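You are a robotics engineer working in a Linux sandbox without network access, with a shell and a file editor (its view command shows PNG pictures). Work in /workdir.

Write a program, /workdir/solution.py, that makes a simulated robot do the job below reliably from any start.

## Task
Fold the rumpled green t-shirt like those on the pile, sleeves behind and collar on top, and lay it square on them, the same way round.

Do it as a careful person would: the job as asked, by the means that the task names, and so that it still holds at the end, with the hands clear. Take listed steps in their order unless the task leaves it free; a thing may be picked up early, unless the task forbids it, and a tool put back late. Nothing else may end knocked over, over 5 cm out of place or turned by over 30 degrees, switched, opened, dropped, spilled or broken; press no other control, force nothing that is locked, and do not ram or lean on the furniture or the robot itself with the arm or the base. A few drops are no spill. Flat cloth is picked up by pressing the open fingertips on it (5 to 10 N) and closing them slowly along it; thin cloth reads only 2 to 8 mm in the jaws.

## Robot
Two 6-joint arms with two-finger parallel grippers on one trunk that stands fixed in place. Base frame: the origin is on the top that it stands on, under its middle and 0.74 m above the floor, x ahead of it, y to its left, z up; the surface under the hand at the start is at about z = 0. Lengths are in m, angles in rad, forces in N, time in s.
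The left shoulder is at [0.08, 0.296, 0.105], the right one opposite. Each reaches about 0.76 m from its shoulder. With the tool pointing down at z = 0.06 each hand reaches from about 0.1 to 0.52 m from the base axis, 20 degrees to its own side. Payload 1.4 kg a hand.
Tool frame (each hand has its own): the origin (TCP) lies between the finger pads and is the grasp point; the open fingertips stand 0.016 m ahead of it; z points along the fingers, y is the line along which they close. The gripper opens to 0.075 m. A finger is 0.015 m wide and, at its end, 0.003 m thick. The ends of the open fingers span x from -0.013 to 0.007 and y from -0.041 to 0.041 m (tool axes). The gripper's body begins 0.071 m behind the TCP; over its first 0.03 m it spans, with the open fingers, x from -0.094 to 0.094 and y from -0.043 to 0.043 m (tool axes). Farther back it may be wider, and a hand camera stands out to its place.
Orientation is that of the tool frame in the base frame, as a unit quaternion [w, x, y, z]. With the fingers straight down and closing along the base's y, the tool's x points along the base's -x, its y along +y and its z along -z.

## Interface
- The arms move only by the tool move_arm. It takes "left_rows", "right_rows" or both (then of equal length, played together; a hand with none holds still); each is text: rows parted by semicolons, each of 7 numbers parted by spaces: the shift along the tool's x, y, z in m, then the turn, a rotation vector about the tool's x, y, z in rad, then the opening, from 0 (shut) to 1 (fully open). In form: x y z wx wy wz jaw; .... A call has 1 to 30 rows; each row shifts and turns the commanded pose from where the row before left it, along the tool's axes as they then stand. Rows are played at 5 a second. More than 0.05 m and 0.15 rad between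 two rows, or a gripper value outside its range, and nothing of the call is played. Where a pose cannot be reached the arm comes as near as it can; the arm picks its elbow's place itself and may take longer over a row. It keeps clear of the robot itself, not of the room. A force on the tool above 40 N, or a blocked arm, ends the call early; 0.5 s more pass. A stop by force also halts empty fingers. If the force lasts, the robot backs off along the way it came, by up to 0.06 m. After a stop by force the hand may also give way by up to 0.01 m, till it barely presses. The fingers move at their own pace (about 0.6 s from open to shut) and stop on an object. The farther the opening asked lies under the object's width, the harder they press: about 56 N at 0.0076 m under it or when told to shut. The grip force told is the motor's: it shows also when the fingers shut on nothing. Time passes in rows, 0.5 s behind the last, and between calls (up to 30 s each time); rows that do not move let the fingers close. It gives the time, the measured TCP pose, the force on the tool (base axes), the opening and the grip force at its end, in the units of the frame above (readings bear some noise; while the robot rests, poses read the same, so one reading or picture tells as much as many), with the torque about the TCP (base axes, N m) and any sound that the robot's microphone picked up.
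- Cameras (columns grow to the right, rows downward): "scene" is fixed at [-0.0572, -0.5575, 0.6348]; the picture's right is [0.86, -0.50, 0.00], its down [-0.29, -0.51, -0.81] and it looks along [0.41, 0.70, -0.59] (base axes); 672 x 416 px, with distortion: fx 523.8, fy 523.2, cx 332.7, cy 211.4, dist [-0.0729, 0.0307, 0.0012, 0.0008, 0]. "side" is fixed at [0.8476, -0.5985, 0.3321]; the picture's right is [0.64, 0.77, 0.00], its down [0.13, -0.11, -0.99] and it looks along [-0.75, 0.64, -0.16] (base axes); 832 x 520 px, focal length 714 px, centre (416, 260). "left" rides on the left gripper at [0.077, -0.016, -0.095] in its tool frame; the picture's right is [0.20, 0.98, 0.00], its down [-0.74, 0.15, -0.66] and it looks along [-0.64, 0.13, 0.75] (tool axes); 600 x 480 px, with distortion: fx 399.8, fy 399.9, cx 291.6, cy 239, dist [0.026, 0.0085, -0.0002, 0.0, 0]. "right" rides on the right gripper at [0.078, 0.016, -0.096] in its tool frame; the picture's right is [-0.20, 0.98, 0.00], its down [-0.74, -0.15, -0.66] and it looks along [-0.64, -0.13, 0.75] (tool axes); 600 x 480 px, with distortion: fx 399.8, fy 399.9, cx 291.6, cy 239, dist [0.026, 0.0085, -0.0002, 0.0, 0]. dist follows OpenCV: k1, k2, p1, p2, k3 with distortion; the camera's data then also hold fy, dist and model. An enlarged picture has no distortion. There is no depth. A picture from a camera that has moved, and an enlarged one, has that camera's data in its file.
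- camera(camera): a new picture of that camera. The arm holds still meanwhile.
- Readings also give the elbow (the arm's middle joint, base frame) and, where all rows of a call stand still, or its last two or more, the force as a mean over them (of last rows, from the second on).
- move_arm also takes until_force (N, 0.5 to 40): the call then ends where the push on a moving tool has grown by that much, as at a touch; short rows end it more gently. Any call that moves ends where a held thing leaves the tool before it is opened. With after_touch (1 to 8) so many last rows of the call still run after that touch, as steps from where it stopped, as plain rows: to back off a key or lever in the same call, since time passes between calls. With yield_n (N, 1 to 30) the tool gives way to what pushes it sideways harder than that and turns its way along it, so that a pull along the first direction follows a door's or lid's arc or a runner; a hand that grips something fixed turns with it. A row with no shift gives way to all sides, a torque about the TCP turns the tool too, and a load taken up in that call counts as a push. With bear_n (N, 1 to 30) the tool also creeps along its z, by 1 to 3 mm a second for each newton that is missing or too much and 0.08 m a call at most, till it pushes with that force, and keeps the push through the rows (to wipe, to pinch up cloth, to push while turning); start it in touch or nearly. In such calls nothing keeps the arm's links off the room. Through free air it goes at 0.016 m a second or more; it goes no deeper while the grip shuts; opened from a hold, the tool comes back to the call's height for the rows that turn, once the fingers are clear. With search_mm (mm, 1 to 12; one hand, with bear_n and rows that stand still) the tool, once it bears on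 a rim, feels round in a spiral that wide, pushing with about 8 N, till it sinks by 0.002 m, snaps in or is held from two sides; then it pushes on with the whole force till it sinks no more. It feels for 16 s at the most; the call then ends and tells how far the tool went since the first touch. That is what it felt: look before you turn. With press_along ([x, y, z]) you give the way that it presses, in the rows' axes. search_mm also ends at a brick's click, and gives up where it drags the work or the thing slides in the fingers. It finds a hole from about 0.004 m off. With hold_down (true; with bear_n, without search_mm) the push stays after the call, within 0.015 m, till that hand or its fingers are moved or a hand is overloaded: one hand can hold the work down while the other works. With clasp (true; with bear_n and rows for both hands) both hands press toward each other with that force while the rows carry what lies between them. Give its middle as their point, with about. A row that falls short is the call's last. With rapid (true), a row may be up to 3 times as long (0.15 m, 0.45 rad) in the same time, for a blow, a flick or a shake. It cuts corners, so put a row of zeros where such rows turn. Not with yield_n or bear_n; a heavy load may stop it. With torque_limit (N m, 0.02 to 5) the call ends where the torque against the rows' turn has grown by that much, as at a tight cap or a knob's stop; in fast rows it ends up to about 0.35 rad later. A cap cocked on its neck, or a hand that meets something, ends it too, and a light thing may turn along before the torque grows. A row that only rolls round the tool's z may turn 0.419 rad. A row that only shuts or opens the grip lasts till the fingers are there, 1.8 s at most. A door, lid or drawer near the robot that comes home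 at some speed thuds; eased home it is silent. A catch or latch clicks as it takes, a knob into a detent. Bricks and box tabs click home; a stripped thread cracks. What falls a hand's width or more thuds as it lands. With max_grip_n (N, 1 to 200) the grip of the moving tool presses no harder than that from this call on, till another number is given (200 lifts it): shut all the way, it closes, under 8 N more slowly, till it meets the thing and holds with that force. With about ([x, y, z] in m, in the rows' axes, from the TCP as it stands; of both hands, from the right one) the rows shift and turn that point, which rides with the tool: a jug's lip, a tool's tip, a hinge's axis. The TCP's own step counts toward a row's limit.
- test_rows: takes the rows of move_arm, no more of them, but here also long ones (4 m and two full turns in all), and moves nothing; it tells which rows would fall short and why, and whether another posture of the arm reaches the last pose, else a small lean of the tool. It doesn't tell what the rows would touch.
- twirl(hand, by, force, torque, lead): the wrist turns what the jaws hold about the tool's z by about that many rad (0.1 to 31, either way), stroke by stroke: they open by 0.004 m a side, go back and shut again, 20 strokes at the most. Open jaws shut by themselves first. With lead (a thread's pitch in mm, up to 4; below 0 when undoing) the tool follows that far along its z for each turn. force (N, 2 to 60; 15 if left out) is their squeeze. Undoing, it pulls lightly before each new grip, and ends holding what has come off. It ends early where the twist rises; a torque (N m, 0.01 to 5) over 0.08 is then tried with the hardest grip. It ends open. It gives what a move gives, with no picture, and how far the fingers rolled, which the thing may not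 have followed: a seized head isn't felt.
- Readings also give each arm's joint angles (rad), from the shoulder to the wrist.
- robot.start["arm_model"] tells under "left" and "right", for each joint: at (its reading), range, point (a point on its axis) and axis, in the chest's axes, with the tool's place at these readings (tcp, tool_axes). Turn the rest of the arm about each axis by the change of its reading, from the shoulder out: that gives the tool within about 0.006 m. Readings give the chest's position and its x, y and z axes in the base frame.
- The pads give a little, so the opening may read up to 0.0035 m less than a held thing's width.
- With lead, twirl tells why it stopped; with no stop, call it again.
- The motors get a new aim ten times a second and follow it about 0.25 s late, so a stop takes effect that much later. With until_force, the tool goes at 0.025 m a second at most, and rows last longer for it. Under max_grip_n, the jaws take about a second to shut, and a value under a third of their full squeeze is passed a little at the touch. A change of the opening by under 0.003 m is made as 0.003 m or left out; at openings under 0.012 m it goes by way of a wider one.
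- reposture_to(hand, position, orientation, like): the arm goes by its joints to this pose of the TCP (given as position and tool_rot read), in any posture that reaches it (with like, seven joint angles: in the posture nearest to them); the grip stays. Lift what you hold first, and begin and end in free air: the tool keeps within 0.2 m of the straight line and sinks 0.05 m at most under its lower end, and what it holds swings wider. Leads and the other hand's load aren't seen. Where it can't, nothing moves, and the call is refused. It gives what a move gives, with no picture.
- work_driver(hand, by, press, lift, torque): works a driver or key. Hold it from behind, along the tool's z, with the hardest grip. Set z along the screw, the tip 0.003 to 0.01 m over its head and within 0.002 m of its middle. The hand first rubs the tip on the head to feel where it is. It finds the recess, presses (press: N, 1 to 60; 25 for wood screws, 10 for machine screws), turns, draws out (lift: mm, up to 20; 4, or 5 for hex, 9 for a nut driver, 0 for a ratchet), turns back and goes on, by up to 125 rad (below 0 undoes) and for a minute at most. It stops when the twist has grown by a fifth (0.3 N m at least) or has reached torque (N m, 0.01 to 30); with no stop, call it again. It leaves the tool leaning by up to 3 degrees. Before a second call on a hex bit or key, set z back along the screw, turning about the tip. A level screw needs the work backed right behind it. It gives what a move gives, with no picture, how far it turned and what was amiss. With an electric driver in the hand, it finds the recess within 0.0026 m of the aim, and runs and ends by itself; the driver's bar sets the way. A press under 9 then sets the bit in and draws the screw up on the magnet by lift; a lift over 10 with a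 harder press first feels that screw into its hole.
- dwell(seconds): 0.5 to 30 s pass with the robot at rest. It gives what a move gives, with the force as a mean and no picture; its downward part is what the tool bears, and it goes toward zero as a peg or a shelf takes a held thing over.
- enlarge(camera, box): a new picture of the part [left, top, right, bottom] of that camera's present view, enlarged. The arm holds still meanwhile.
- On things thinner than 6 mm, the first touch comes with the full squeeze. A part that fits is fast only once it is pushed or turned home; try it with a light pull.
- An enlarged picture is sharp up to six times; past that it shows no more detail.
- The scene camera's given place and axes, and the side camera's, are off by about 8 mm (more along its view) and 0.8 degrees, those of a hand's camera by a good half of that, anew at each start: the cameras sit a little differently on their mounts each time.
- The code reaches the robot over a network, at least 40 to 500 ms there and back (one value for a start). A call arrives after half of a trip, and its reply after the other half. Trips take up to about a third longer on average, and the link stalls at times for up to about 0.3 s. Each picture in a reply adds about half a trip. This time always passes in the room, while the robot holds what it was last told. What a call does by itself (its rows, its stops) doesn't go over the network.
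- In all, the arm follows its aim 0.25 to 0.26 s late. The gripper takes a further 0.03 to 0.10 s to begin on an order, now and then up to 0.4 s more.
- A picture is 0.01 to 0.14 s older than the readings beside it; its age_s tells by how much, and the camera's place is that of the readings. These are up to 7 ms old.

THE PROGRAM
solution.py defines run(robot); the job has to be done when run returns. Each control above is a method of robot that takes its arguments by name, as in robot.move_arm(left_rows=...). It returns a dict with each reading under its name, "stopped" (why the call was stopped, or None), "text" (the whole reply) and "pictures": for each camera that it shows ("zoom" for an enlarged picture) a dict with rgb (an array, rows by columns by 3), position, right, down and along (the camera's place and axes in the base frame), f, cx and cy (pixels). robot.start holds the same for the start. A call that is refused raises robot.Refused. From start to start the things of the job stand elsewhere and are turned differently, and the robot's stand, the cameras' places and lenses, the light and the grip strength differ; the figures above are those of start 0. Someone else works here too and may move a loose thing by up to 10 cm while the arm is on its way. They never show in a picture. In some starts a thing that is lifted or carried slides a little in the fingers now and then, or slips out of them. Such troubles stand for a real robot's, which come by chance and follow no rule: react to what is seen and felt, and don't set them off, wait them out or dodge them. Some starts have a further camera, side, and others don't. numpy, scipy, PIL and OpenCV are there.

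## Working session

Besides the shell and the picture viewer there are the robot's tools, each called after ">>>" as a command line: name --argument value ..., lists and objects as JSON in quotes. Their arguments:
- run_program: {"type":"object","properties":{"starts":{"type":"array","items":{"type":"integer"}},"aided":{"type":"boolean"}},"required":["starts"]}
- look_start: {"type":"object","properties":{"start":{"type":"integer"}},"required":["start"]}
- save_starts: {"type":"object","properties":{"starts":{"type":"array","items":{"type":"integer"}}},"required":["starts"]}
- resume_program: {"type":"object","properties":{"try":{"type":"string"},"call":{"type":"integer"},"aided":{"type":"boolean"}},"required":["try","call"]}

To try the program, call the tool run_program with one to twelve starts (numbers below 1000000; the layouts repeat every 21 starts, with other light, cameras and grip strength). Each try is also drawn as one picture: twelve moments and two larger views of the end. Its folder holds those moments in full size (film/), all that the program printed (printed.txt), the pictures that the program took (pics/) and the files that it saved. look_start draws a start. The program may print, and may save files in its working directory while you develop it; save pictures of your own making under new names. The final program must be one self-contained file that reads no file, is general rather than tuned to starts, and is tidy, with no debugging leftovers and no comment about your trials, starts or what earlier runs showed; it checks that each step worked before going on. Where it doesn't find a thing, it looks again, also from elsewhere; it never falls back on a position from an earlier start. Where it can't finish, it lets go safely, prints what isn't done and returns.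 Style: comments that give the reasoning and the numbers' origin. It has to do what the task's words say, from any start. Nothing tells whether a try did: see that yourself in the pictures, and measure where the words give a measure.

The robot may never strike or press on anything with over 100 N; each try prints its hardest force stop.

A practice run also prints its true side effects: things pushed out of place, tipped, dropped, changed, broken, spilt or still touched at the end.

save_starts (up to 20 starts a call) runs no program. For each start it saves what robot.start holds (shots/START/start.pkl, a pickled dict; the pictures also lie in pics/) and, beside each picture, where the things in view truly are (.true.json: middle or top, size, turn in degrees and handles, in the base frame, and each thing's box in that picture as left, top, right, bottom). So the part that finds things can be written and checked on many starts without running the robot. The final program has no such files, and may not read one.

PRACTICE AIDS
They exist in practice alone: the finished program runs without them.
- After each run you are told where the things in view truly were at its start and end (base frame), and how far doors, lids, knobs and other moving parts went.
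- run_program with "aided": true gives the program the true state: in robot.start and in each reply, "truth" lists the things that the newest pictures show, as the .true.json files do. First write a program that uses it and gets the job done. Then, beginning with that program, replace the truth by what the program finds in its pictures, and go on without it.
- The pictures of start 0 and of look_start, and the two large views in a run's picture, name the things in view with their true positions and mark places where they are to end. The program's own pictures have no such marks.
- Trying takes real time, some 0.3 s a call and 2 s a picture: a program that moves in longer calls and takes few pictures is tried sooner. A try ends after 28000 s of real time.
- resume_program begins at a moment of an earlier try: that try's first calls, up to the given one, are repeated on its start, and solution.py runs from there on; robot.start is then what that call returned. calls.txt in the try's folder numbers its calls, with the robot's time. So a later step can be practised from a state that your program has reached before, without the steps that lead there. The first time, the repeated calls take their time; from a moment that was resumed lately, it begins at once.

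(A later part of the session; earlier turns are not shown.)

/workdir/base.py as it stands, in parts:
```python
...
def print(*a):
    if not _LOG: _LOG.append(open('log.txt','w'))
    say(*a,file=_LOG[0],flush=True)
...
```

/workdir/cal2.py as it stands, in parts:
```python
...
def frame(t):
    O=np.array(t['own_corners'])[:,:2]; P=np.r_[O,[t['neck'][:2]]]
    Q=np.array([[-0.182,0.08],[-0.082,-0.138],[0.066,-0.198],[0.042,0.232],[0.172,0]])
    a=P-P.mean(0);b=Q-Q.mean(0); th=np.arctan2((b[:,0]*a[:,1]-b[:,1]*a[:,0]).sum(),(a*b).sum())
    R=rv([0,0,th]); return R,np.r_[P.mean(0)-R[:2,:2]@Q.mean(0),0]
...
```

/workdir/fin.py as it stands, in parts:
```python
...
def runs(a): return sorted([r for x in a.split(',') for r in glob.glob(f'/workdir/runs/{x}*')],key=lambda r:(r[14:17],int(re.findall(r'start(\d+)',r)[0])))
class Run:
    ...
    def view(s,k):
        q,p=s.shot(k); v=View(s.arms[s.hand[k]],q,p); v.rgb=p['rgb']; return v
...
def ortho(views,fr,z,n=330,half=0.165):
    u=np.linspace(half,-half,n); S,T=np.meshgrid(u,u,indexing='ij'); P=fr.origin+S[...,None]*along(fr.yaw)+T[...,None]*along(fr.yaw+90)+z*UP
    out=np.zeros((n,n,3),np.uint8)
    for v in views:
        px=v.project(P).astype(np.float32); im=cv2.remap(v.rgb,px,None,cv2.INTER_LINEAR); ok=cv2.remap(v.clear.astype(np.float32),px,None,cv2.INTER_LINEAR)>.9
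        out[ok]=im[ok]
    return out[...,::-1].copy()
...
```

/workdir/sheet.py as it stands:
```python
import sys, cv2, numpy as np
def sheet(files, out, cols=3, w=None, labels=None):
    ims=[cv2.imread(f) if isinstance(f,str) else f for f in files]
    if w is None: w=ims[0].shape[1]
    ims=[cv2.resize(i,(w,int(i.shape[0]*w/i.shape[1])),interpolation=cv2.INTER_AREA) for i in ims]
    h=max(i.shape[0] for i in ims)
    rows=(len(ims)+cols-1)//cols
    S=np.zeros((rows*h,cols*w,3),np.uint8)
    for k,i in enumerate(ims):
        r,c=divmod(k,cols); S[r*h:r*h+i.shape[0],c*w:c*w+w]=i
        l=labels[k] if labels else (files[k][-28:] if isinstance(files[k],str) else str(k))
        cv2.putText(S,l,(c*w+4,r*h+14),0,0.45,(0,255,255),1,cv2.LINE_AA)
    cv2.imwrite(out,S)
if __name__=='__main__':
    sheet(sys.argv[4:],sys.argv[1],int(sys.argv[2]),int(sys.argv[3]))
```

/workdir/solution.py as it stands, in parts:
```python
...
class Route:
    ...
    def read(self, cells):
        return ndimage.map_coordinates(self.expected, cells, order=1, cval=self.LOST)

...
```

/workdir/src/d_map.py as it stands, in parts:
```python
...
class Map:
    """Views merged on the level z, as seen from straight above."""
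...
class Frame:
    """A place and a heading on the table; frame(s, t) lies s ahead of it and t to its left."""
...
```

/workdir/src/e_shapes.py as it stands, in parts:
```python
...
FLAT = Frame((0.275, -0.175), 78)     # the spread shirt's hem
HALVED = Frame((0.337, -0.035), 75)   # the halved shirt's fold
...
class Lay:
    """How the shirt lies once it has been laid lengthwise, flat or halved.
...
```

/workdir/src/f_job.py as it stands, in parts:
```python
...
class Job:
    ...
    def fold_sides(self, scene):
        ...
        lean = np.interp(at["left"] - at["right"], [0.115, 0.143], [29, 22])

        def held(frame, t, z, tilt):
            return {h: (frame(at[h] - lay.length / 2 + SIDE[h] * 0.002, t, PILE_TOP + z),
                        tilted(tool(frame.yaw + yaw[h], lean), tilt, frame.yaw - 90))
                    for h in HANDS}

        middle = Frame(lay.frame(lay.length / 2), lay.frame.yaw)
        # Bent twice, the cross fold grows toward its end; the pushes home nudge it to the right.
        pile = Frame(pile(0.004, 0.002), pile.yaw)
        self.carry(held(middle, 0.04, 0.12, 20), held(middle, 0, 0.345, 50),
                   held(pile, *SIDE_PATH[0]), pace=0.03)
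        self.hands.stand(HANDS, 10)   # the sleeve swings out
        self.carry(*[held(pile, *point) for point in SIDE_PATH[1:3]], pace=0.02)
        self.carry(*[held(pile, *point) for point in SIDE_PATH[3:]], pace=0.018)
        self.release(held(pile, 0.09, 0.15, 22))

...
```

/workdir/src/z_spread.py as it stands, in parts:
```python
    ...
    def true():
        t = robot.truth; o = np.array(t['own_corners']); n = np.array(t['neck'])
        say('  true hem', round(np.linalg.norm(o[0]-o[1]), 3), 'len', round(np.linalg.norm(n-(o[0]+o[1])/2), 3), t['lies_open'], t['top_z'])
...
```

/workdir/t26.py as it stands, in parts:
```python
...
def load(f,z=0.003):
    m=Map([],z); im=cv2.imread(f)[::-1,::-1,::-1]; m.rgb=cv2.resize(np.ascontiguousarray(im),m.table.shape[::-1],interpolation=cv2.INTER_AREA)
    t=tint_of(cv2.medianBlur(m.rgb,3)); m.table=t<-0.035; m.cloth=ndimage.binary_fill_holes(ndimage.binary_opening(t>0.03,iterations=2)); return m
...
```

View /workdir/v/a.png

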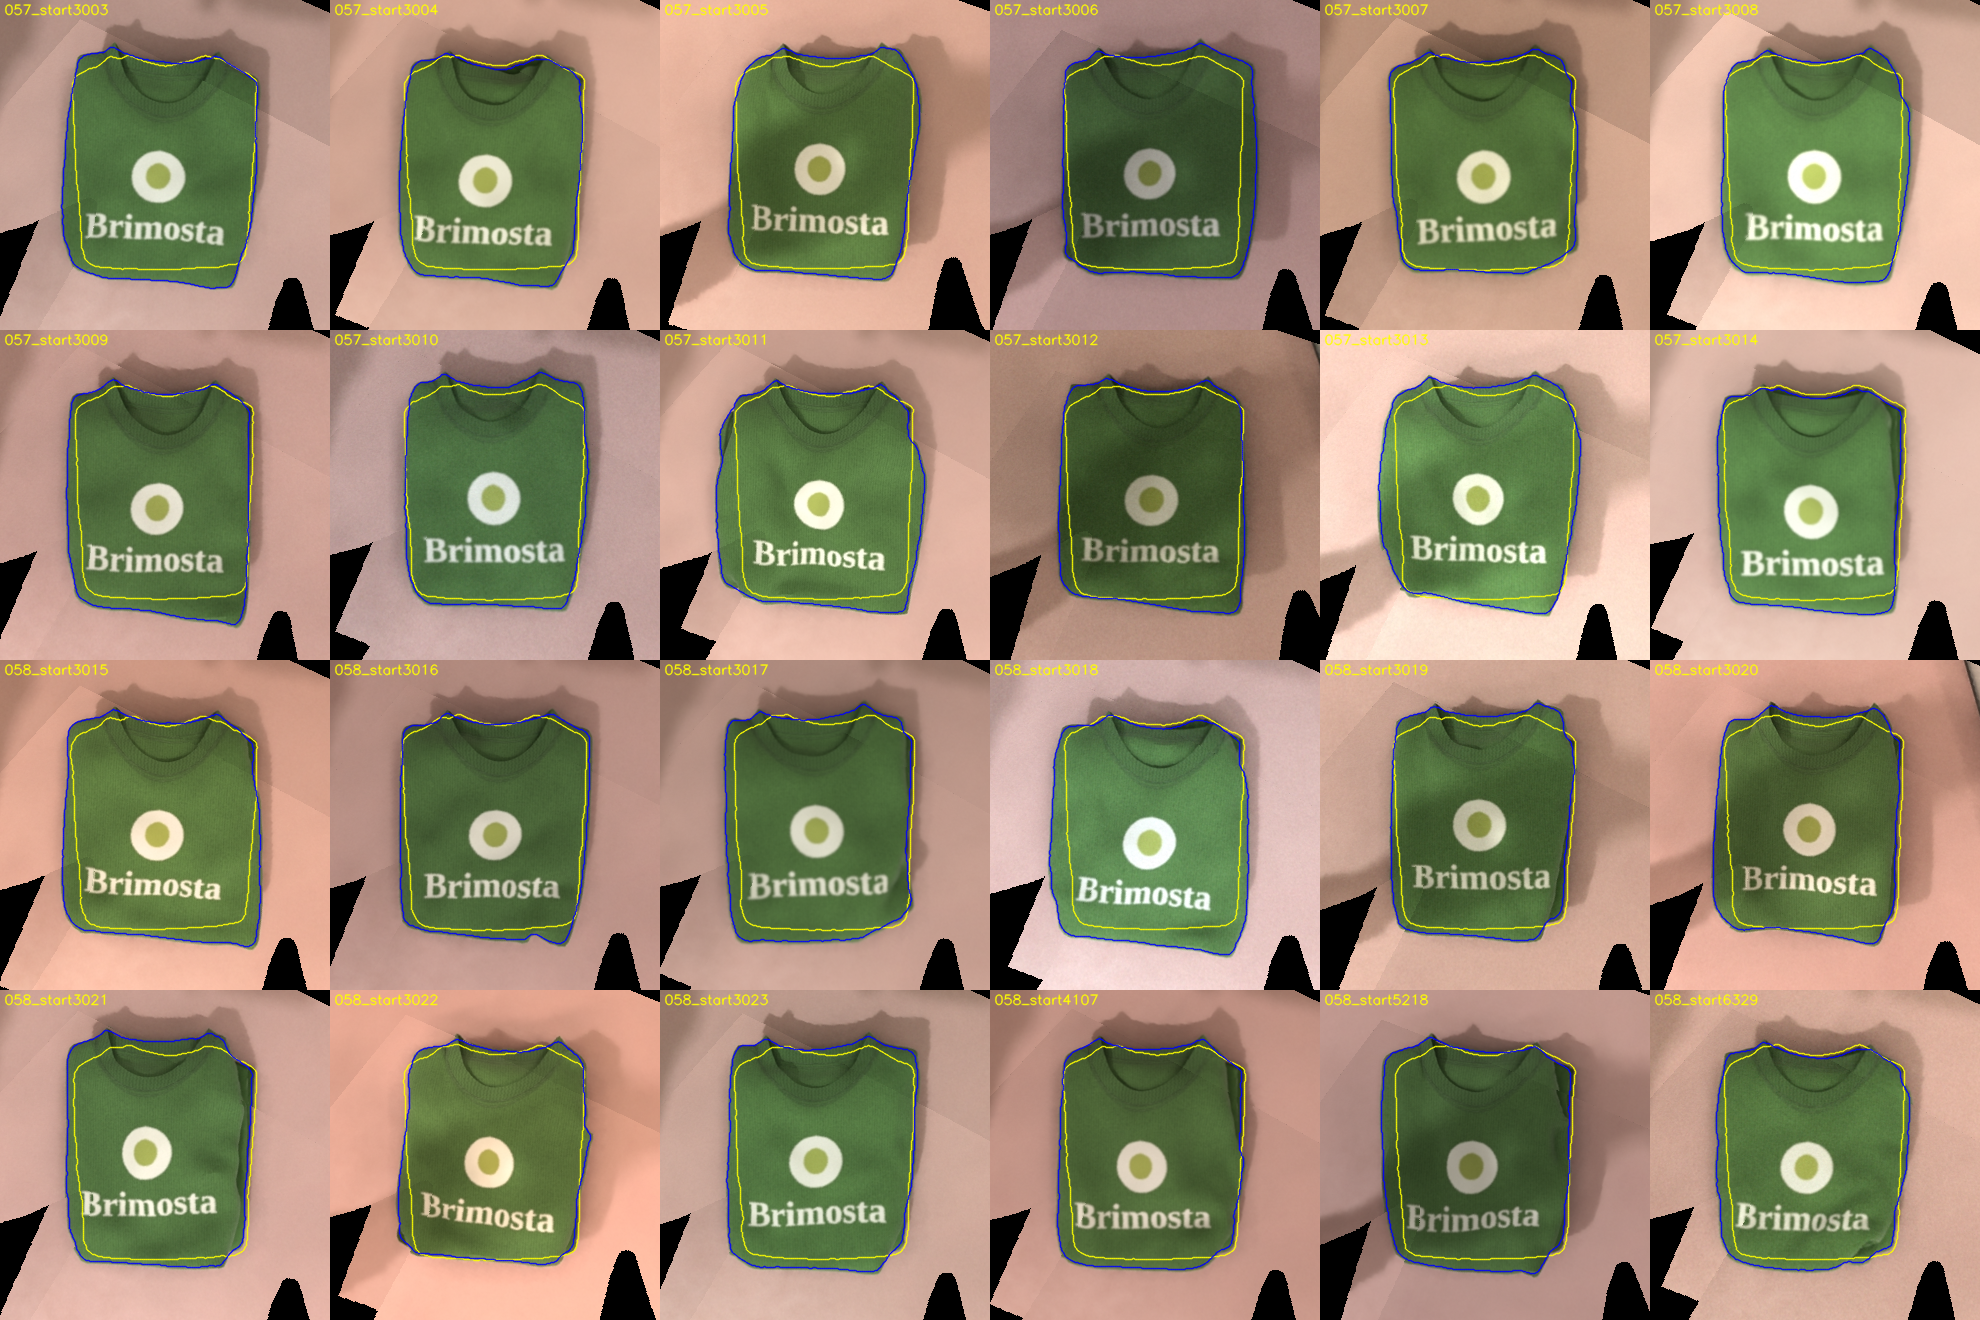

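View /workdir/v/b.png

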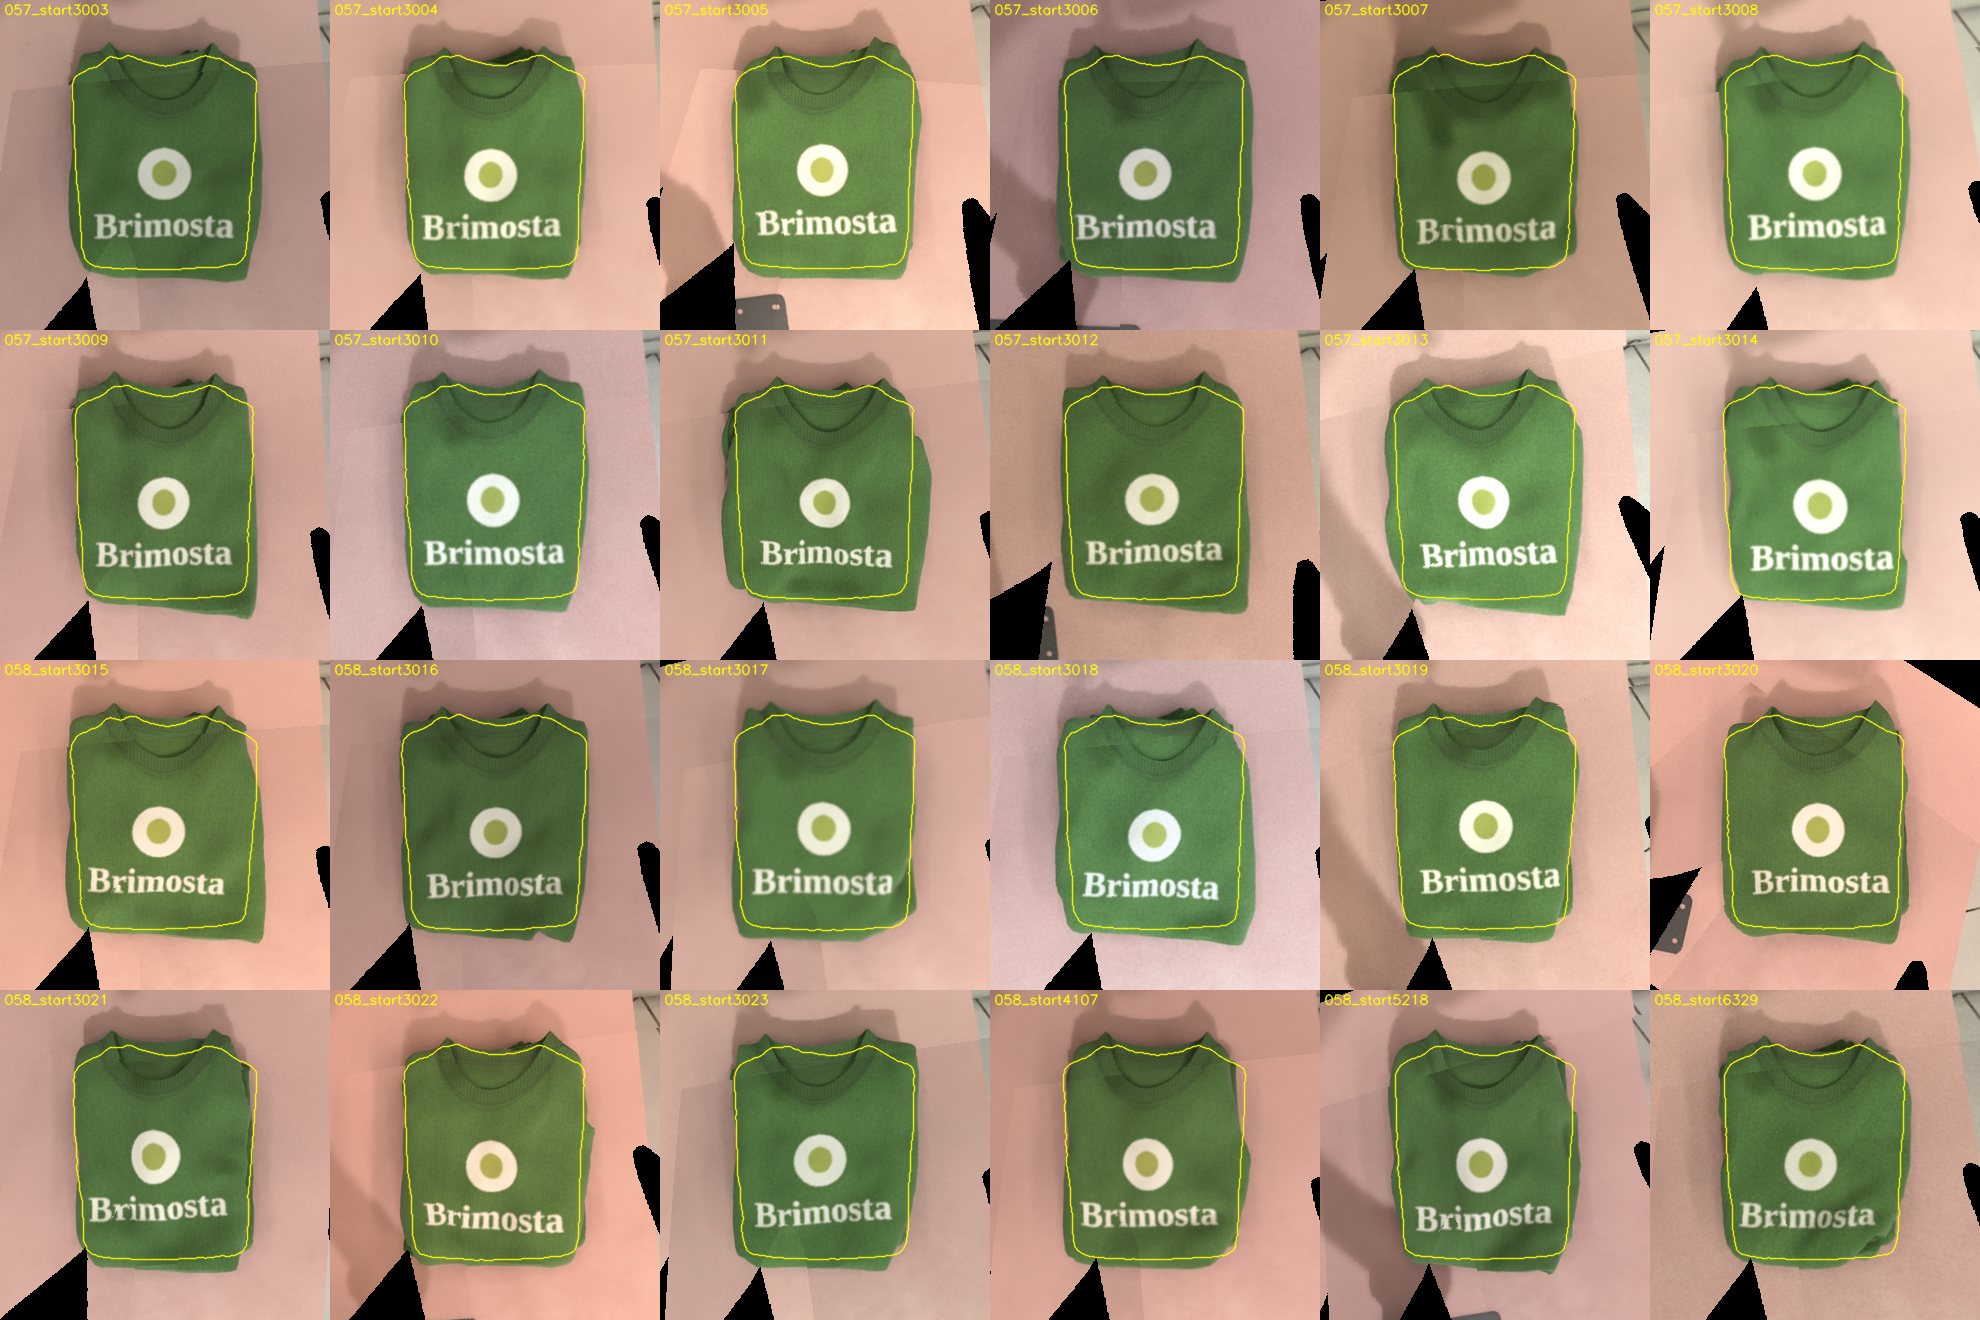

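```bash
cd /workdir && python -c "
import json
for t in json.load(open('shots/3015/pics/000_scene.true.json')) if isinstance(json.load(open('shots/3015/pics/000_scene.true.json')),list) else [json.load(open('shots/3015/pics/000_scene.true.json'))]: print(t)
"; cat src/z_dev.py | head -80; cat mk.sh final.sh
```

```text
{'time_s': 0.0, 'things': [{'name': 'green t-shirt', 'centre': [0.219, -0.058, 0.009], 'corners': [[0.076, 0.134, 0.003], [0.033, -0.127, 0.002], [0.401, -0.167, 0.003], [0.365, 0.066, 0.007]], 'top_z': 0.051, 'own_corners': [[0.033, -0.127, 0.002], [0.256, -0.214, 0.002], [0.404, -0.155, 0.002], [0.088, 0.138, 0.003]], 'lies_open': 0.64, 'neck': [0.343, 0.062, 0.002], 'box': [276, 237, 435, 419]}, {'name': 'folded green t-shirt', 'centre': [0.506, -0.296, 0.031], 'size': [0.189, 0.229, 0.021], 'yaw': -44.0, 'tilt': 0, 'foot_top_z': [0.021, 0.042]}, {'name': 'folded green t-shirt', 'centre': [0.519, -0.294, 0.01], 'size': [0.189, 0.229, 0.021], 'yaw': -46.0, 'tilt': 0, 'foot_top_z': [-0.002, 0.022]}]}
def inspect(J, P, tag='end', z=0.052):
    H = J.hands; H.jaw['right'] = 1.0; log('   ', tag, H.robot.tl + H.robot.pl)
    if tag == 'home': return
    H.swing({'right': vec(-0.9, -0.3, 1.6, 1.4, 1.4, 0.6)}); snap(H, 'scene', tag + 'pic')
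_run = run; _Job = Job
def Job(robot):
    J = _Job(robot); robot.H = J.hands; return J
def run(robot):
    robot = Spy(robot); k = which_start(robot)
    V = json.load(open('/workdir/variants.json')); v = {**V.get('all', {}), **V.get(str(k), {})}; globals().update(v)
    _run(robot)
#!/bin/bash
cd /workdir; cat src/a_geometry.py src/b_motion.py src/c_vision.py src/d_map.py src/dev.py src/e_shapes.py src/e_push.py src/f_job.py "$@" > solution.py; python -m py_compile solution.py
#!/bin/bash
# builds the self-contained program: no dev.py, no lines that end in #DEV
cd /workdir; cat src/a_geometry.py src/b_motion.py src/c_vision.py src/d_map.py src/e_shapes.py src/e_push.py src/f_job.py | grep -v '#DEV$' | python -c "import re,sys; print(re.sub(r'\n{4,}', '\n\n\n', sys.stdin.read()), end='')" > solution.py; python -m py_compile solution.py
awk 'length>100{print FILENAME": "FNR": "length}' solution.py; grep -n "say(\|log(\|draw(\|inspect\|save_state\|open(" solution.py; wc -l solution.py
```

```bash
cd /workdir && cat > t52.py <<'E'
from fin import *
def one(r):
    R=Run(r); ks=[i for i in range(14,len(R.hand)-3) if R.hand[i:i+4]==['right','right','left','left']]
    out=[]
    for k,fr,half in ((ks[0],Frame(FLAT(0.21),FLAT.yaw),0.28),(ks[1],Frame(HALVED(0.11),HALVED.yaw),0.28)):
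        v=[R.view(i) for i in range(k,k+4)]; L=Lay(Map(v))
        out.append(ortho(v[::-1],fr,0.003,420,half)); print(R.name,'halved' if L.halved else 'flat',f'miss {L.miss*1e3:.1f} len {L.length*1e3:.0f} neck {L.neck*1e3:.0f} chest {np.round(L.chest[:2]*1e3)} yaw {L.frame.yaw:.1f}')
    return out,R.name
o=Pool(2).map(one,[r for r in runs('057,058') if r[-4:] in sys.argv[1].split(',')])
sheet([x[0][0] for x in o]+[x[0][1] for x in o],'v/a.png',len(o),400,[x[1] for x in o]*2)
E
OMP_NUM_THREADS=1 python t52.py 3011,3018,3009,3007,3021
```

```text
057_start3009 flat miss 2.4 len 425 neck -18 chest [277. -15.] yaw 78.1
057_start3009 halved miss 5.0 len 236 neck 2 chest [75.  0.] yaw 74.7
058_start3018 flat miss 1.1 len 424 neck -18 chest [278. -13.] yaw 79.2
058_start3018 halved miss 4.7 len 229 neck 2 chest [72. -3.] yaw 74.1
```

View /workdir/v/a.png

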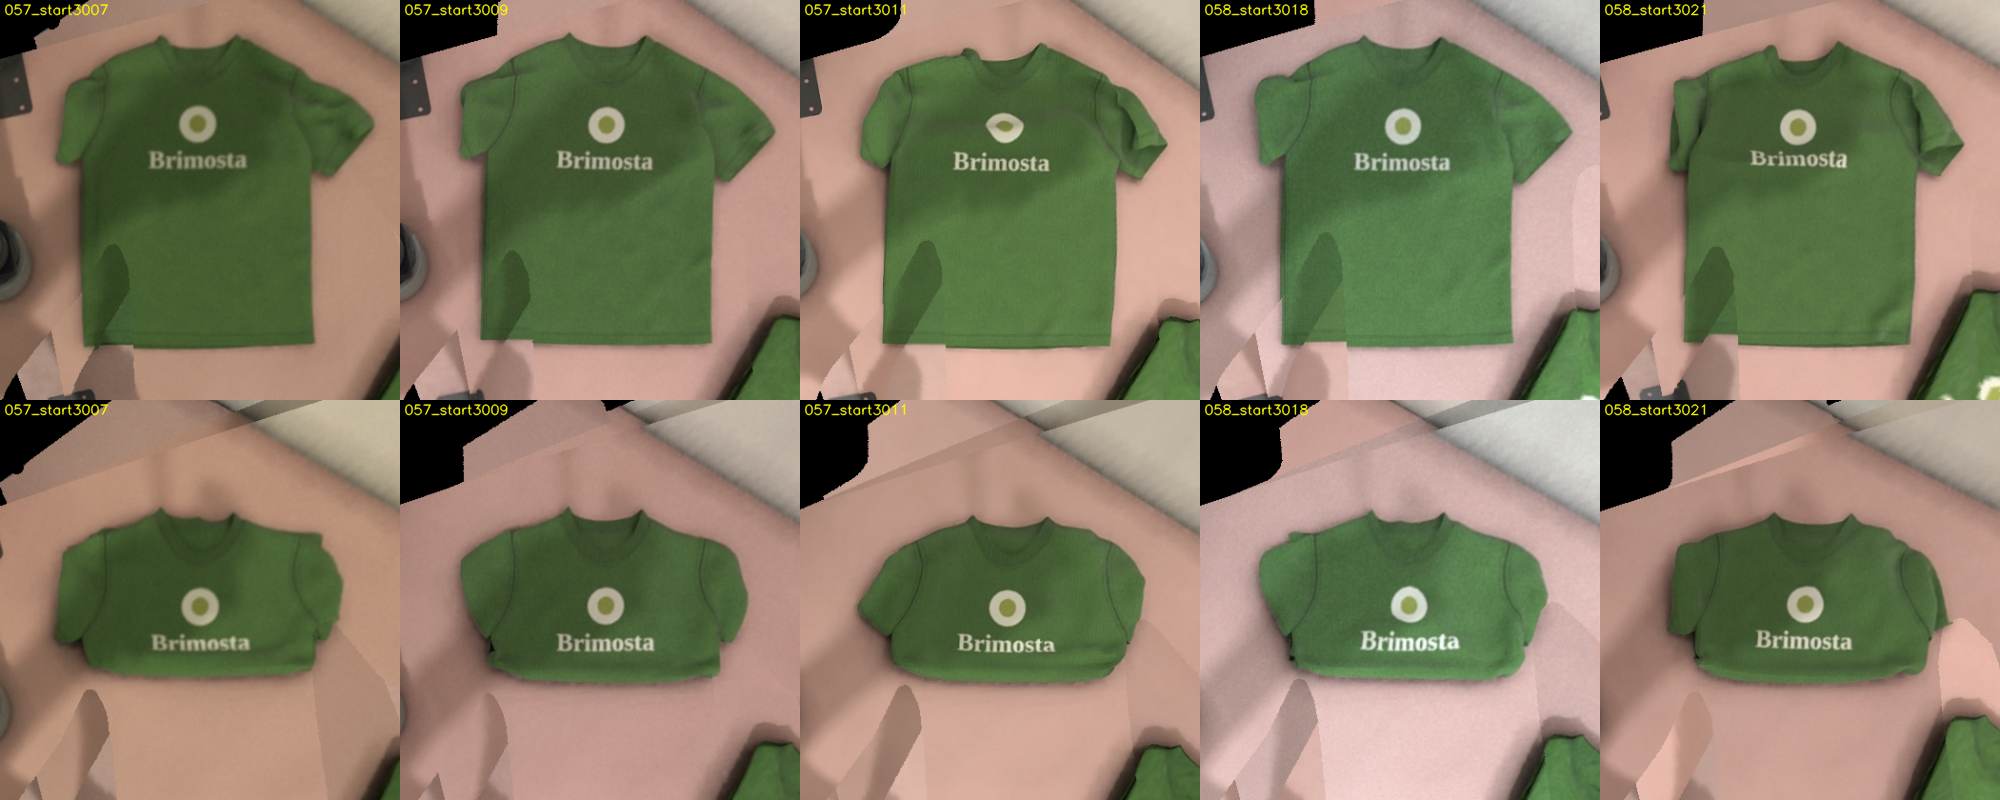

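```bash
cd /workdir && cp -r src keep/src_058 && python - <<'E'
p='src/f_job.py'; s=open(p).read()
old="""        # Bent twice, the cross fold grows toward its end; the pushes home nudge it to the right.
        pile = Frame(pile(0.004, 0.002), pile.yaw)
"""
new="""        # Bent twice, the cross fold grows by 0.012 m toward its right end, which sets the packet
        # back by half that and turns it clockwise; the pushes home nudge it to the right.
        pile = Frame(pile(0.006, 0.002), pile.yaw + 2.5)
"""
assert old in s; open(p,'w').write(s.replace(old,new))
E
./final.sh; diff solution.py keep/final_057.py
```

```text
1313 solution.py
1124,1126c1124,1125
<         # Bent twice, the cross fold grows by 0.012 m toward its right end, which sets the packet
<         # back by half that and turns it clockwise; the pushes home nudge it to the right.
<         pile = Frame(pile(0.006, 0.002), pile.yaw + 2.5)
---
>         # Bent twice, the cross fold grows toward its end; the pushes home nudge it to the right.
>         pile = Frame(pile(0.004, 0.002), pile.yaw)
```

>>> run_program --starts '[42000,42001,42002,42003,42004,42005,42006,42007,42008,42009,42010,42011]'

```text
start 42000: the program ran to its end; ended at 387 s after 204 calls; force stops 0; side effects: none; picture: runs/061_start42000/film.png
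truly, at the start (base frame, m): green t-shirt middle [0.252, 0.024, 0.009], its own corners (two of the hem, then the upper outer ends) [[0.054, 0.009, 0.002], [0.245, -0.136, 0.002], [0.403, -0.12, 0.002], [0.18, 0.248, 0.003]], the middle of its top edge [0.404, 0.105, 0.002], 64% lying open; folded green t-shirt middle [0.506, -0.296, 0.031], turned -44.0 degrees; folded green t-shirt middle [0.519, -0.294, 0.01], turned -46.0 degrees
truly, at the end (base frame, m): green t-shirt middle [0.493, -0.299, 0.053], its own corners (two of the hem, then the upper outer ends) [[0.555, -0.232, 0.043], [0.539, -0.281, 0.043], [0.466, -0.3, 0.043], [0.538, -0.303, 0.05]], the middle of its top edge [0.595, -0.231, 0.043], 31% lying open; folded green t-shirt middle [0.518, -0.289, 0.031], turned -51.0 degrees; folded green t-shirt middle [0.523, -0.275, 0.01], turned -49.0 degrees

start 42001: the program ran to its end; ended at 334 s after 167 calls; force stops 0; side effects: none; picture: runs/061_start42001/film.png
truly, at the start (base frame, m): green t-shirt middle [0.238, 0.058, 0.009], its own corners (two of the hem, then the upper outer ends) [[0.043, 0.021, 0.002], [0.248, -0.102, 0.002], [0.404, -0.069, 0.002], [0.142, 0.273, 0.003]], the middle of its top edge [0.38, 0.155, 0.002], 63% lying open; folded green t-shirt middle [0.506, -0.296, 0.031], turned -44.0 degrees; folded green t-shirt middle [0.519, -0.294, 0.01], turned -46.0 degrees
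truly, at the end (base frame, m): green t-shirt middle [0.51, -0.294, 0.053], its own corners (two of the hem, then the upper outer ends) [[0.571, -0.228, 0.043], [0.568, -0.248, 0.043], [0.496, -0.265, 0.043], [0.551, -0.284, 0.051]], the middle of its top edge [0.596, -0.217, 0.044], 28% lying open; folded green t-shirt middle [0.519, -0.288, 0.031], turned -48.0 degrees; folded green t-shirt middle [0.523, -0.278, 0.01], turned -47.0 degrees

start 42002: the program ran to its end; ended at 507 s after 248 calls; force stops 0; side effects: none; picture: runs/061_start42002/film.png
truly, at the start (base frame, m): green t-shirt middle [0.291, -0.058, 0.009], its own corners (two of the hem, then the upper outer ends) [[0.174, 0.104, 0.002], [0.151, -0.135, 0.002], [0.247, -0.262, 0.002], [0.444, 0.121, 0.003]], the middle of its top edge [0.44, -0.145, 0.002], 63% lying open; folded green t-shirt middle [0.248, -0.467, 0.031], turned -89.0 degrees; folded green t-shirt middle [0.259, -0.474, 0.01], turned -91.0 degrees
truly, at the end (base frame, m): green t-shirt middle [0.241, -0.49, 0.053], its own corners (two of the hem, then the upper outer ends) [[0.326, -0.474, 0.043], [0.328, -0.498, 0.052], [0.276, -0.483, 0.043], [0.248, -0.532, 0.056]], the middle of its top edge [0.357, -0.493, 0.044], 28% lying open; folded green t-shirt middle [0.249, -0.482, 0.031], turned -92.0 degrees; folded green t-shirt middle [0.256, -0.481, 0.01], turned -91.0 degrees

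start 42003: the program ran to its end; ended at 437 s after 213 calls; force stops 0; side effects: none; picture: runs/061_start42003/film.png
truly, at the start (base frame, m): green t-shirt middle [0.274, -0.023, 0.009], its own corners (two of the hem, then the upper outer ends) [[0.162, 0.141, 0.002], [0.131, -0.097, 0.002], [0.224, -0.226, 0.002], [0.432, 0.151, 0.003]], the middle of its top edge [0.42, -0.115, 0.002], 64% lying open; folded green t-shirt middle [0.298, -0.417, 0.031], turned -89.0 degrees; folded green t-shirt middle [0.309, -0.424, 0.01], turned -91.0 degrees
truly, at the end (base frame, m): green t-shirt middle [0.299, -0.431, 0.055], its own corners (two of the hem, then the upper outer ends) [[0.382, -0.43, 0.045], [0.363, -0.424, 0.043], [0.327, -0.397, 0.043], [0.335, -0.452, 0.058]], the middle of its top edge [0.415, -0.418, 0.044], 26% lying open; folded green t-shirt middle [0.308, -0.428, 0.031], turned -86.0 degrees; folded green t-shirt middle [0.319, -0.423, 0.01], turned -86.0 degrees

start 42004: the program ran to its end; ended at 355 s after 172 calls; force stops 0; side effects: none; picture: runs/061_start42004/film.png
truly, at the start (base frame, m): green t-shirt middle [0.243, 0.03, 0.009], its own corners (two of the hem, then the upper outer ends) [[0.047, 0.069, 0.002], [0.193, -0.122, 0.002], [0.349, -0.15, 0.002], [0.233, 0.265, 0.003]], the middle of its top edge [0.41, 0.068, 0.002], 63% lying open; folded green t-shirt middle [0.541, -0.331, 0.031], turned -44.0 degrees; folded green t-shirt middle [0.554, -0.329, 0.01], turned -46.0 degrees
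truly, at the end (base frame, m): green t-shirt middle [0.548, -0.316, 0.054], its own corners (two of the hem, then the upper outer ends) [[0.604, -0.258, 0.043], [0.617, -0.265, 0.043], [0.526, -0.291, 0.042], [0.566, -0.296, 0.047]], the middle of its top edge [0.632, -0.248, 0.044], 26% lying open; folded green t-shirt middle [0.551, -0.315, 0.031], turned -47.0 degrees; folded green t-shirt middle [0.555, -0.304, 0.01], turned -48.0 degrees

start 42005: the program ran to its end; ended at 394 s after 172 calls; force stops 0; side effects: none; picture: runs/061_start42005/film.png
truly, at the start (base frame, m): green t-shirt middle [0.228, -0.015, 0.009], its own corners (two of the hem, then the upper outer ends) [[0.035, -0.062, 0.002], [0.247, -0.174, 0.002], [0.401, -0.133, 0.002], [0.121, 0.195, 0.003]], the middle of its top edge [0.365, 0.09, 0.002], 64% lying open; folded green t-shirt middle [0.506, -0.296, 0.031], turned -44.0 degrees; folded green t-shirt middle [0.519, -0.294, 0.01], turned -46.0 degrees
truly, at the end (base frame, m): green t-shirt middle [0.502, -0.31, 0.054], its own corners (two of the hem, then the upper outer ends) [[0.552, -0.262, 0.052], [0.573, -0.269, 0.048], [0.517, -0.263, 0.043], [0.548, -0.335, 0.058]], the middle of its top edge [0.597, -0.239, 0.041], 28% lying open; folded green t-shirt middle [0.495, -0.293, 0.031], turned -54.0 degrees; folded green t-shirt middle [0.508, -0.289, 0.01], turned -53.0 degrees

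start 42006: the program ran to its end; ended at 331 s after 167 calls; force stops 0; side effects: none; picture: runs/061_start42006/film.png
truly, at the start (base frame, m): green t-shirt middle [0.289, 0.022, 0.009], its own corners (two of the hem, then the upper outer ends) [[0.09, 0.015, 0.002], [0.275, -0.137, 0.002], [0.434, -0.128, 0.002], [0.226, 0.249, 0.003]], the middle of its top edge [0.444, 0.097, 0.002], 64% lying open; folded green t-shirt middle [0.506, -0.296, 0.031], turned -44.0 degrees; folded green t-shirt middle [0.519, -0.294, 0.01], turned -46.0 degrees
truly, at the end (base frame, m): green t-shirt middle [0.5, -0.297, 0.053], its own corners (two of the hem, then the upper outer ends) [[0.563, -0.24, 0.047], [0.545, -0.244, 0.043], [0.496, -0.255, 0.042], [0.546, -0.295, 0.051]], the middle of its top edge [0.592, -0.223, 0.043], 28% lying open; folded green t-shirt middle [0.509, -0.292, 0.031], turned -51.0 degrees; folded green t-shirt middle [0.515, -0.281, 0.01], turned -49.0 degrees

start 42007: the program ran to its end; ended at 385 s after 172 calls; force stops 0; side effects: none; picture: runs/061_start42007/film.png
truly, at the start (base frame, m): green t-shirt middle [0.238, 0.024, 0.009], its own corners (two of the hem, then the upper outer ends) [[0.043, 0.065, 0.002], [0.187, -0.127, 0.002], [0.343, -0.156, 0.002], [0.231, 0.26, 0.003]], the middle of its top edge [0.407, 0.06, 0.002], 64% lying open; folded green t-shirt middle [0.506, -0.296, 0.031], turned -44.0 degrees; folded green t-shirt middle [0.519, -0.294, 0.01], turned -46.0 degrees
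truly, at the end (base frame, m): green t-shirt middle [0.497, -0.298, 0.054], its own corners (two of the hem, then the upper outer ends) [[0.566, -0.239, 0.043], [0.546, -0.246, 0.043], [0.511, -0.268, 0.042], [0.548, -0.306, 0.055]], the middle of its top edge [0.584, -0.223, 0.045], 26% lying open; folded green t-shirt middle [0.498, -0.291, 0.031], turned -51.0 degrees; folded green t-shirt middle [0.51, -0.287, 0.01], turned -52.0 degrees

start 42008: the program ran to its end; ended at 345 s after 172 calls; force stops 0; side effects: none; picture: runs/061_start42008/film.png
truly, at the start (base frame, m): green t-shirt middle [0.244, -0.036, 0.009], its own corners (two of the hem, then the upper outer ends) [[0.055, -0.098, 0.002], [0.275, -0.193, 0.002], [0.425, -0.14, 0.002], [0.119, 0.164, 0.003]], the middle of its top edge [0.371, 0.08, 0.002], 64% lying open; folded green t-shirt middle [0.506, -0.296, 0.031], turned -44.0 degrees; folded green t-shirt middle [0.519, -0.294, 0.01], turned -46.0 degrees
truly, at the end (base frame, m): green t-shirt middle [0.508, -0.307, 0.054], its own corners (two of the hem, then the upper outer ends) [[0.56, -0.222, 0.045], [0.58, -0.248, 0.043], [0.512, -0.274, 0.042], [0.561, -0.323, 0.055]], the middle of its top edge [0.573, -0.22, 0.049], 27% lying open; folded green t-shirt middle [0.508, -0.298, 0.031], turned -41.0 degrees; folded green t-shirt middle [0.512, -0.283, 0.01], turned -41.0 degrees

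start 42009: the program ran to its end; ended at 505 s after 248 calls; force stops 0; side effects: none; picture: runs/061_start42009/film.png
truly, at the start (base frame, m): green t-shirt middle [0.221, -0.092, 0.009], its own corners (two of the hem, then the upper outer ends) [[0.087, 0.056, 0.002], [0.09, -0.184, 0.002], [0.199, -0.3, 0.002], [0.354, 0.102, 0.003]], the middle of its top edge [0.378, -0.162, 0.002], 64% lying open
truly, at the end (base frame, m): green t-shirt middle [0.18, -0.528, 0.053], its own corners (two of the hem, then the upper outer ends) [[0.256, -0.499, 0.043], [0.254, -0.524, 0.043], [0.189, -0.496, 0.042], [0.216, -0.536, 0.049]], the middle of its top edge [0.29, -0.502, 0.044], 30% lying open; folded green t-shirt middle [0.19, -0.531, 0.031], turned -76.0 degrees; folded green t-shirt middle [0.199, -0.529, 0.01], turned -75.0 degrees

start 42010: the program ran to its end; ended at 442 s after 221 calls; force stops 0; side effects: none; picture: runs/061_start42010/film.png
truly, at the start (base frame, m): green t-shirt middle [0.291, 0.029, 0.009], its own corners (two of the hem, then the upper outer ends) [[0.136, 0.155, 0.002], [0.176, -0.082, 0.002], [0.302, -0.179, 0.002], [0.392, 0.242, 0.003]], the middle of its top edge [0.457, -0.016, 0.002], 64% lying open; folded green t-shirt middle [0.298, -0.417, 0.031], turned -89.0 degrees; folded green t-shirt middle [0.309, -0.424, 0.01], turned -91.0 degrees
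truly, at the end (base frame, m): green t-shirt middle [0.28, -0.432, 0.055], its own corners (two of the hem, then the upper outer ends) [[0.36, -0.44, 0.047], [0.356, -0.435, 0.043], [0.298, -0.432, 0.043], [0.292, -0.486, 0.059]], the middle of its top edge [0.394, -0.451, 0.044], 27% lying open; folded green t-shirt middle [0.295, -0.426, 0.031], turned -96.0 degrees; folded green t-shirt middle [0.305, -0.43, 0.01], turned -97.0 degrees

start 42011: the program ran to its end; ended at 378 s after 174 calls; force stops 0; side effects: none; picture: runs/061_start42011/film.png
truly, at the start (base frame, m): green t-shirt middle [0.269, -0.09, 0.009], its own corners (two of the hem, then the upper outer ends) [[0.076, -0.136, 0.002], [0.287, -0.249, 0.002], [0.441, -0.209, 0.002], [0.163, 0.12, 0.003]], the middle of its top edge [0.407, 0.014, 0.002], 64% lying open; folded green t-shirt middle [0.541, -0.331, 0.031], turned -44.0 degrees; folded green t-shirt middle [0.554, -0.329, 0.01], turned -46.0 degrees
truly, at the end (base frame, m): green t-shirt middle [0.535, -0.333, 0.053], its own corners (two of the hem, then the upper outer ends) [[0.612, -0.279, 0.043], [0.596, -0.289, 0.044], [0.525, -0.299, 0.043], [0.584, -0.339, 0.051]], the middle of its top edge [0.636, -0.27, 0.043], 27% lying open; folded green t-shirt middle [0.541, -0.326, 0.031], turned -55.0 degrees; folded green t-shirt middle [0.553, -0.32, 0.01], turned -54.0 degrees
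```

>>> save_starts --starts '[42000,42001,42002,42003,42004,42005,42006,42007,42008,42009,42010,42011]'

```text
shots/42000: start.pkl, pics/000_scene.true.json, pics/000_right.true.json, pics/000_left.true.json, pics/000_side.true.json
shots/42001: start.pkl, pics/000_scene.true.json, pics/000_right.true.json, pics/000_left.true.json, pics/000_side.true.json
shots/42002: start.pkl, pics/000_scene.true.json, pics/000_right.true.json, pics/000_left.true.json, pics/000_side.true.json
shots/42003: start.pkl, pics/000_scene.true.json, pics/000_right.true.json, pics/000_left.true.json, pics/000_side.true.json
shots/42004: start.pkl, pics/000_scene.true.json, pics/000_right.true.json, pics/000_left.true.json, pics/000_side.true.json
shots/42005: start.pkl, pics/000_scene.true.json, pics/000_right.true.json, pics/000_left.true.json, pics/000_side.true.json
shots/42006: start.pkl, pics/000_scene.true.json, pics/000_right.true.json, pics/000_left.true.json, pics/000_side.true.json
shots/42007: start.pkl, pics/000_scene.true.json, pics/000_right.true.json, pics/000_left.true.json, pics/000_side.true.json
shots/42008: start.pkl, pics/000_scene.true.json, pics/000_right.true.json, pics/000_left.true.json, pics/000_side.true.json
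shots/42009: start.pkl, pics/000_scene.true.json, pics/000_right.true.json, pics/000_left.true.json, pics/000_side.true.json
shots/42010: start.pkl, pics/000_scene.true.json, pics/000_right.true.json, pics/000_left.true.json, pics/000_side.true.json
shots/42011: start.pkl, pics/000_scene.true.json, pics/000_right.true.json, pics/000_left.true.json, pics/000_side.true.json
```

```bash
cd /workdir && cp solution.py keep/final_061.py; cat runs/061*/printed.txt; OMP_NUM_THREADS=1 python fin.py 061; python -c "
import cv2,numpy as np
cv2.imwrite('v/c.png',np.vstack([cv2.imread('v/a.png'),cv2.imread('v/b.png')]))"
```

```text
061_start42000 pile 210x174 | laid: size  +14  +26 centre  -10  +12 turn -4 farthest(front back left right)   +3  +26  +26  +13 | end: size  +15  +23 box  +23  +39
061_start42001 pile 209x174 | laid: size  +11  +18 centre   -3   +8 turn +2 farthest(front back left right)   +8   +8  +16   +0 | end: size  +11  +15 box  +15  +11
061_start42002 pile 207x172 | laid: size  +11  +16 centre   +6   -3 turn -1 farthest(front back left right)  +15   -0   +4  +15 | end: size  +12  +17 box  +18  +19
061_start42003 pile 209x173 | laid: size  +16   -3 centre   -2   +0 turn +0 farthest(front back left right)   +9  +11   -3   -0 | end: size  +18   -1 box  +22   +2
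061_start42004 pile 209x185 | laid: size   +5  +10 centre   +0   +9 turn +1 farthest(front back left right)   +9   +3  +16   -5 | end: size   +6   +1 box  +11   +1
061_start42005 pile 210x192 | laid: size  +16   -7 centre   +5   +1 turn -0 farthest(front back left right)  +15   +5   -3   -5 | end: size  +15   -4 box  +19   -3
061_start42006 pile 209x173 | laid: size  +17   +6 centre   -3   +6 turn -0 farthest(front back left right)   +9  +17   +8   -4 | end: size  +16   +4 box  +23   +2
061_start42007 pile 210x177 | laid: size  +13   -1 centre   +2   +2 turn +1 farthest(front back left right)  +12   +6   +2   -4 | end: size  +12   -7 box  +17  -10
061_start42008 pile 210x174 | laid: size   +4  +14 centre   -1   -1 turn +1 farthest(front back left right)   +3   +3   +5   +8 | end: size   +6  +12 box   +6  +10
061_start42009 pile 206x172 | laid: size  +10  +25 centre   +2   +3 turn +2 farthest(front back left right)  +11   +3  +13  +11 | end: size  +12  +28 box  +16  +25
061_start42010 pile 209x173 | laid: size  +12   +4 centre   -3   +5 turn -2 farthest(front back left right)   +4  +11   +4   +0 | end: size  +15   +6 box  +19   +8
061_start42011 pile 209x176 | laid: size  +13   +7 centre   -0   +6 turn +1 farthest(front back left right)  +10   +7   +8   -4 | end: size  +14   +3 box  +17   +0
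```

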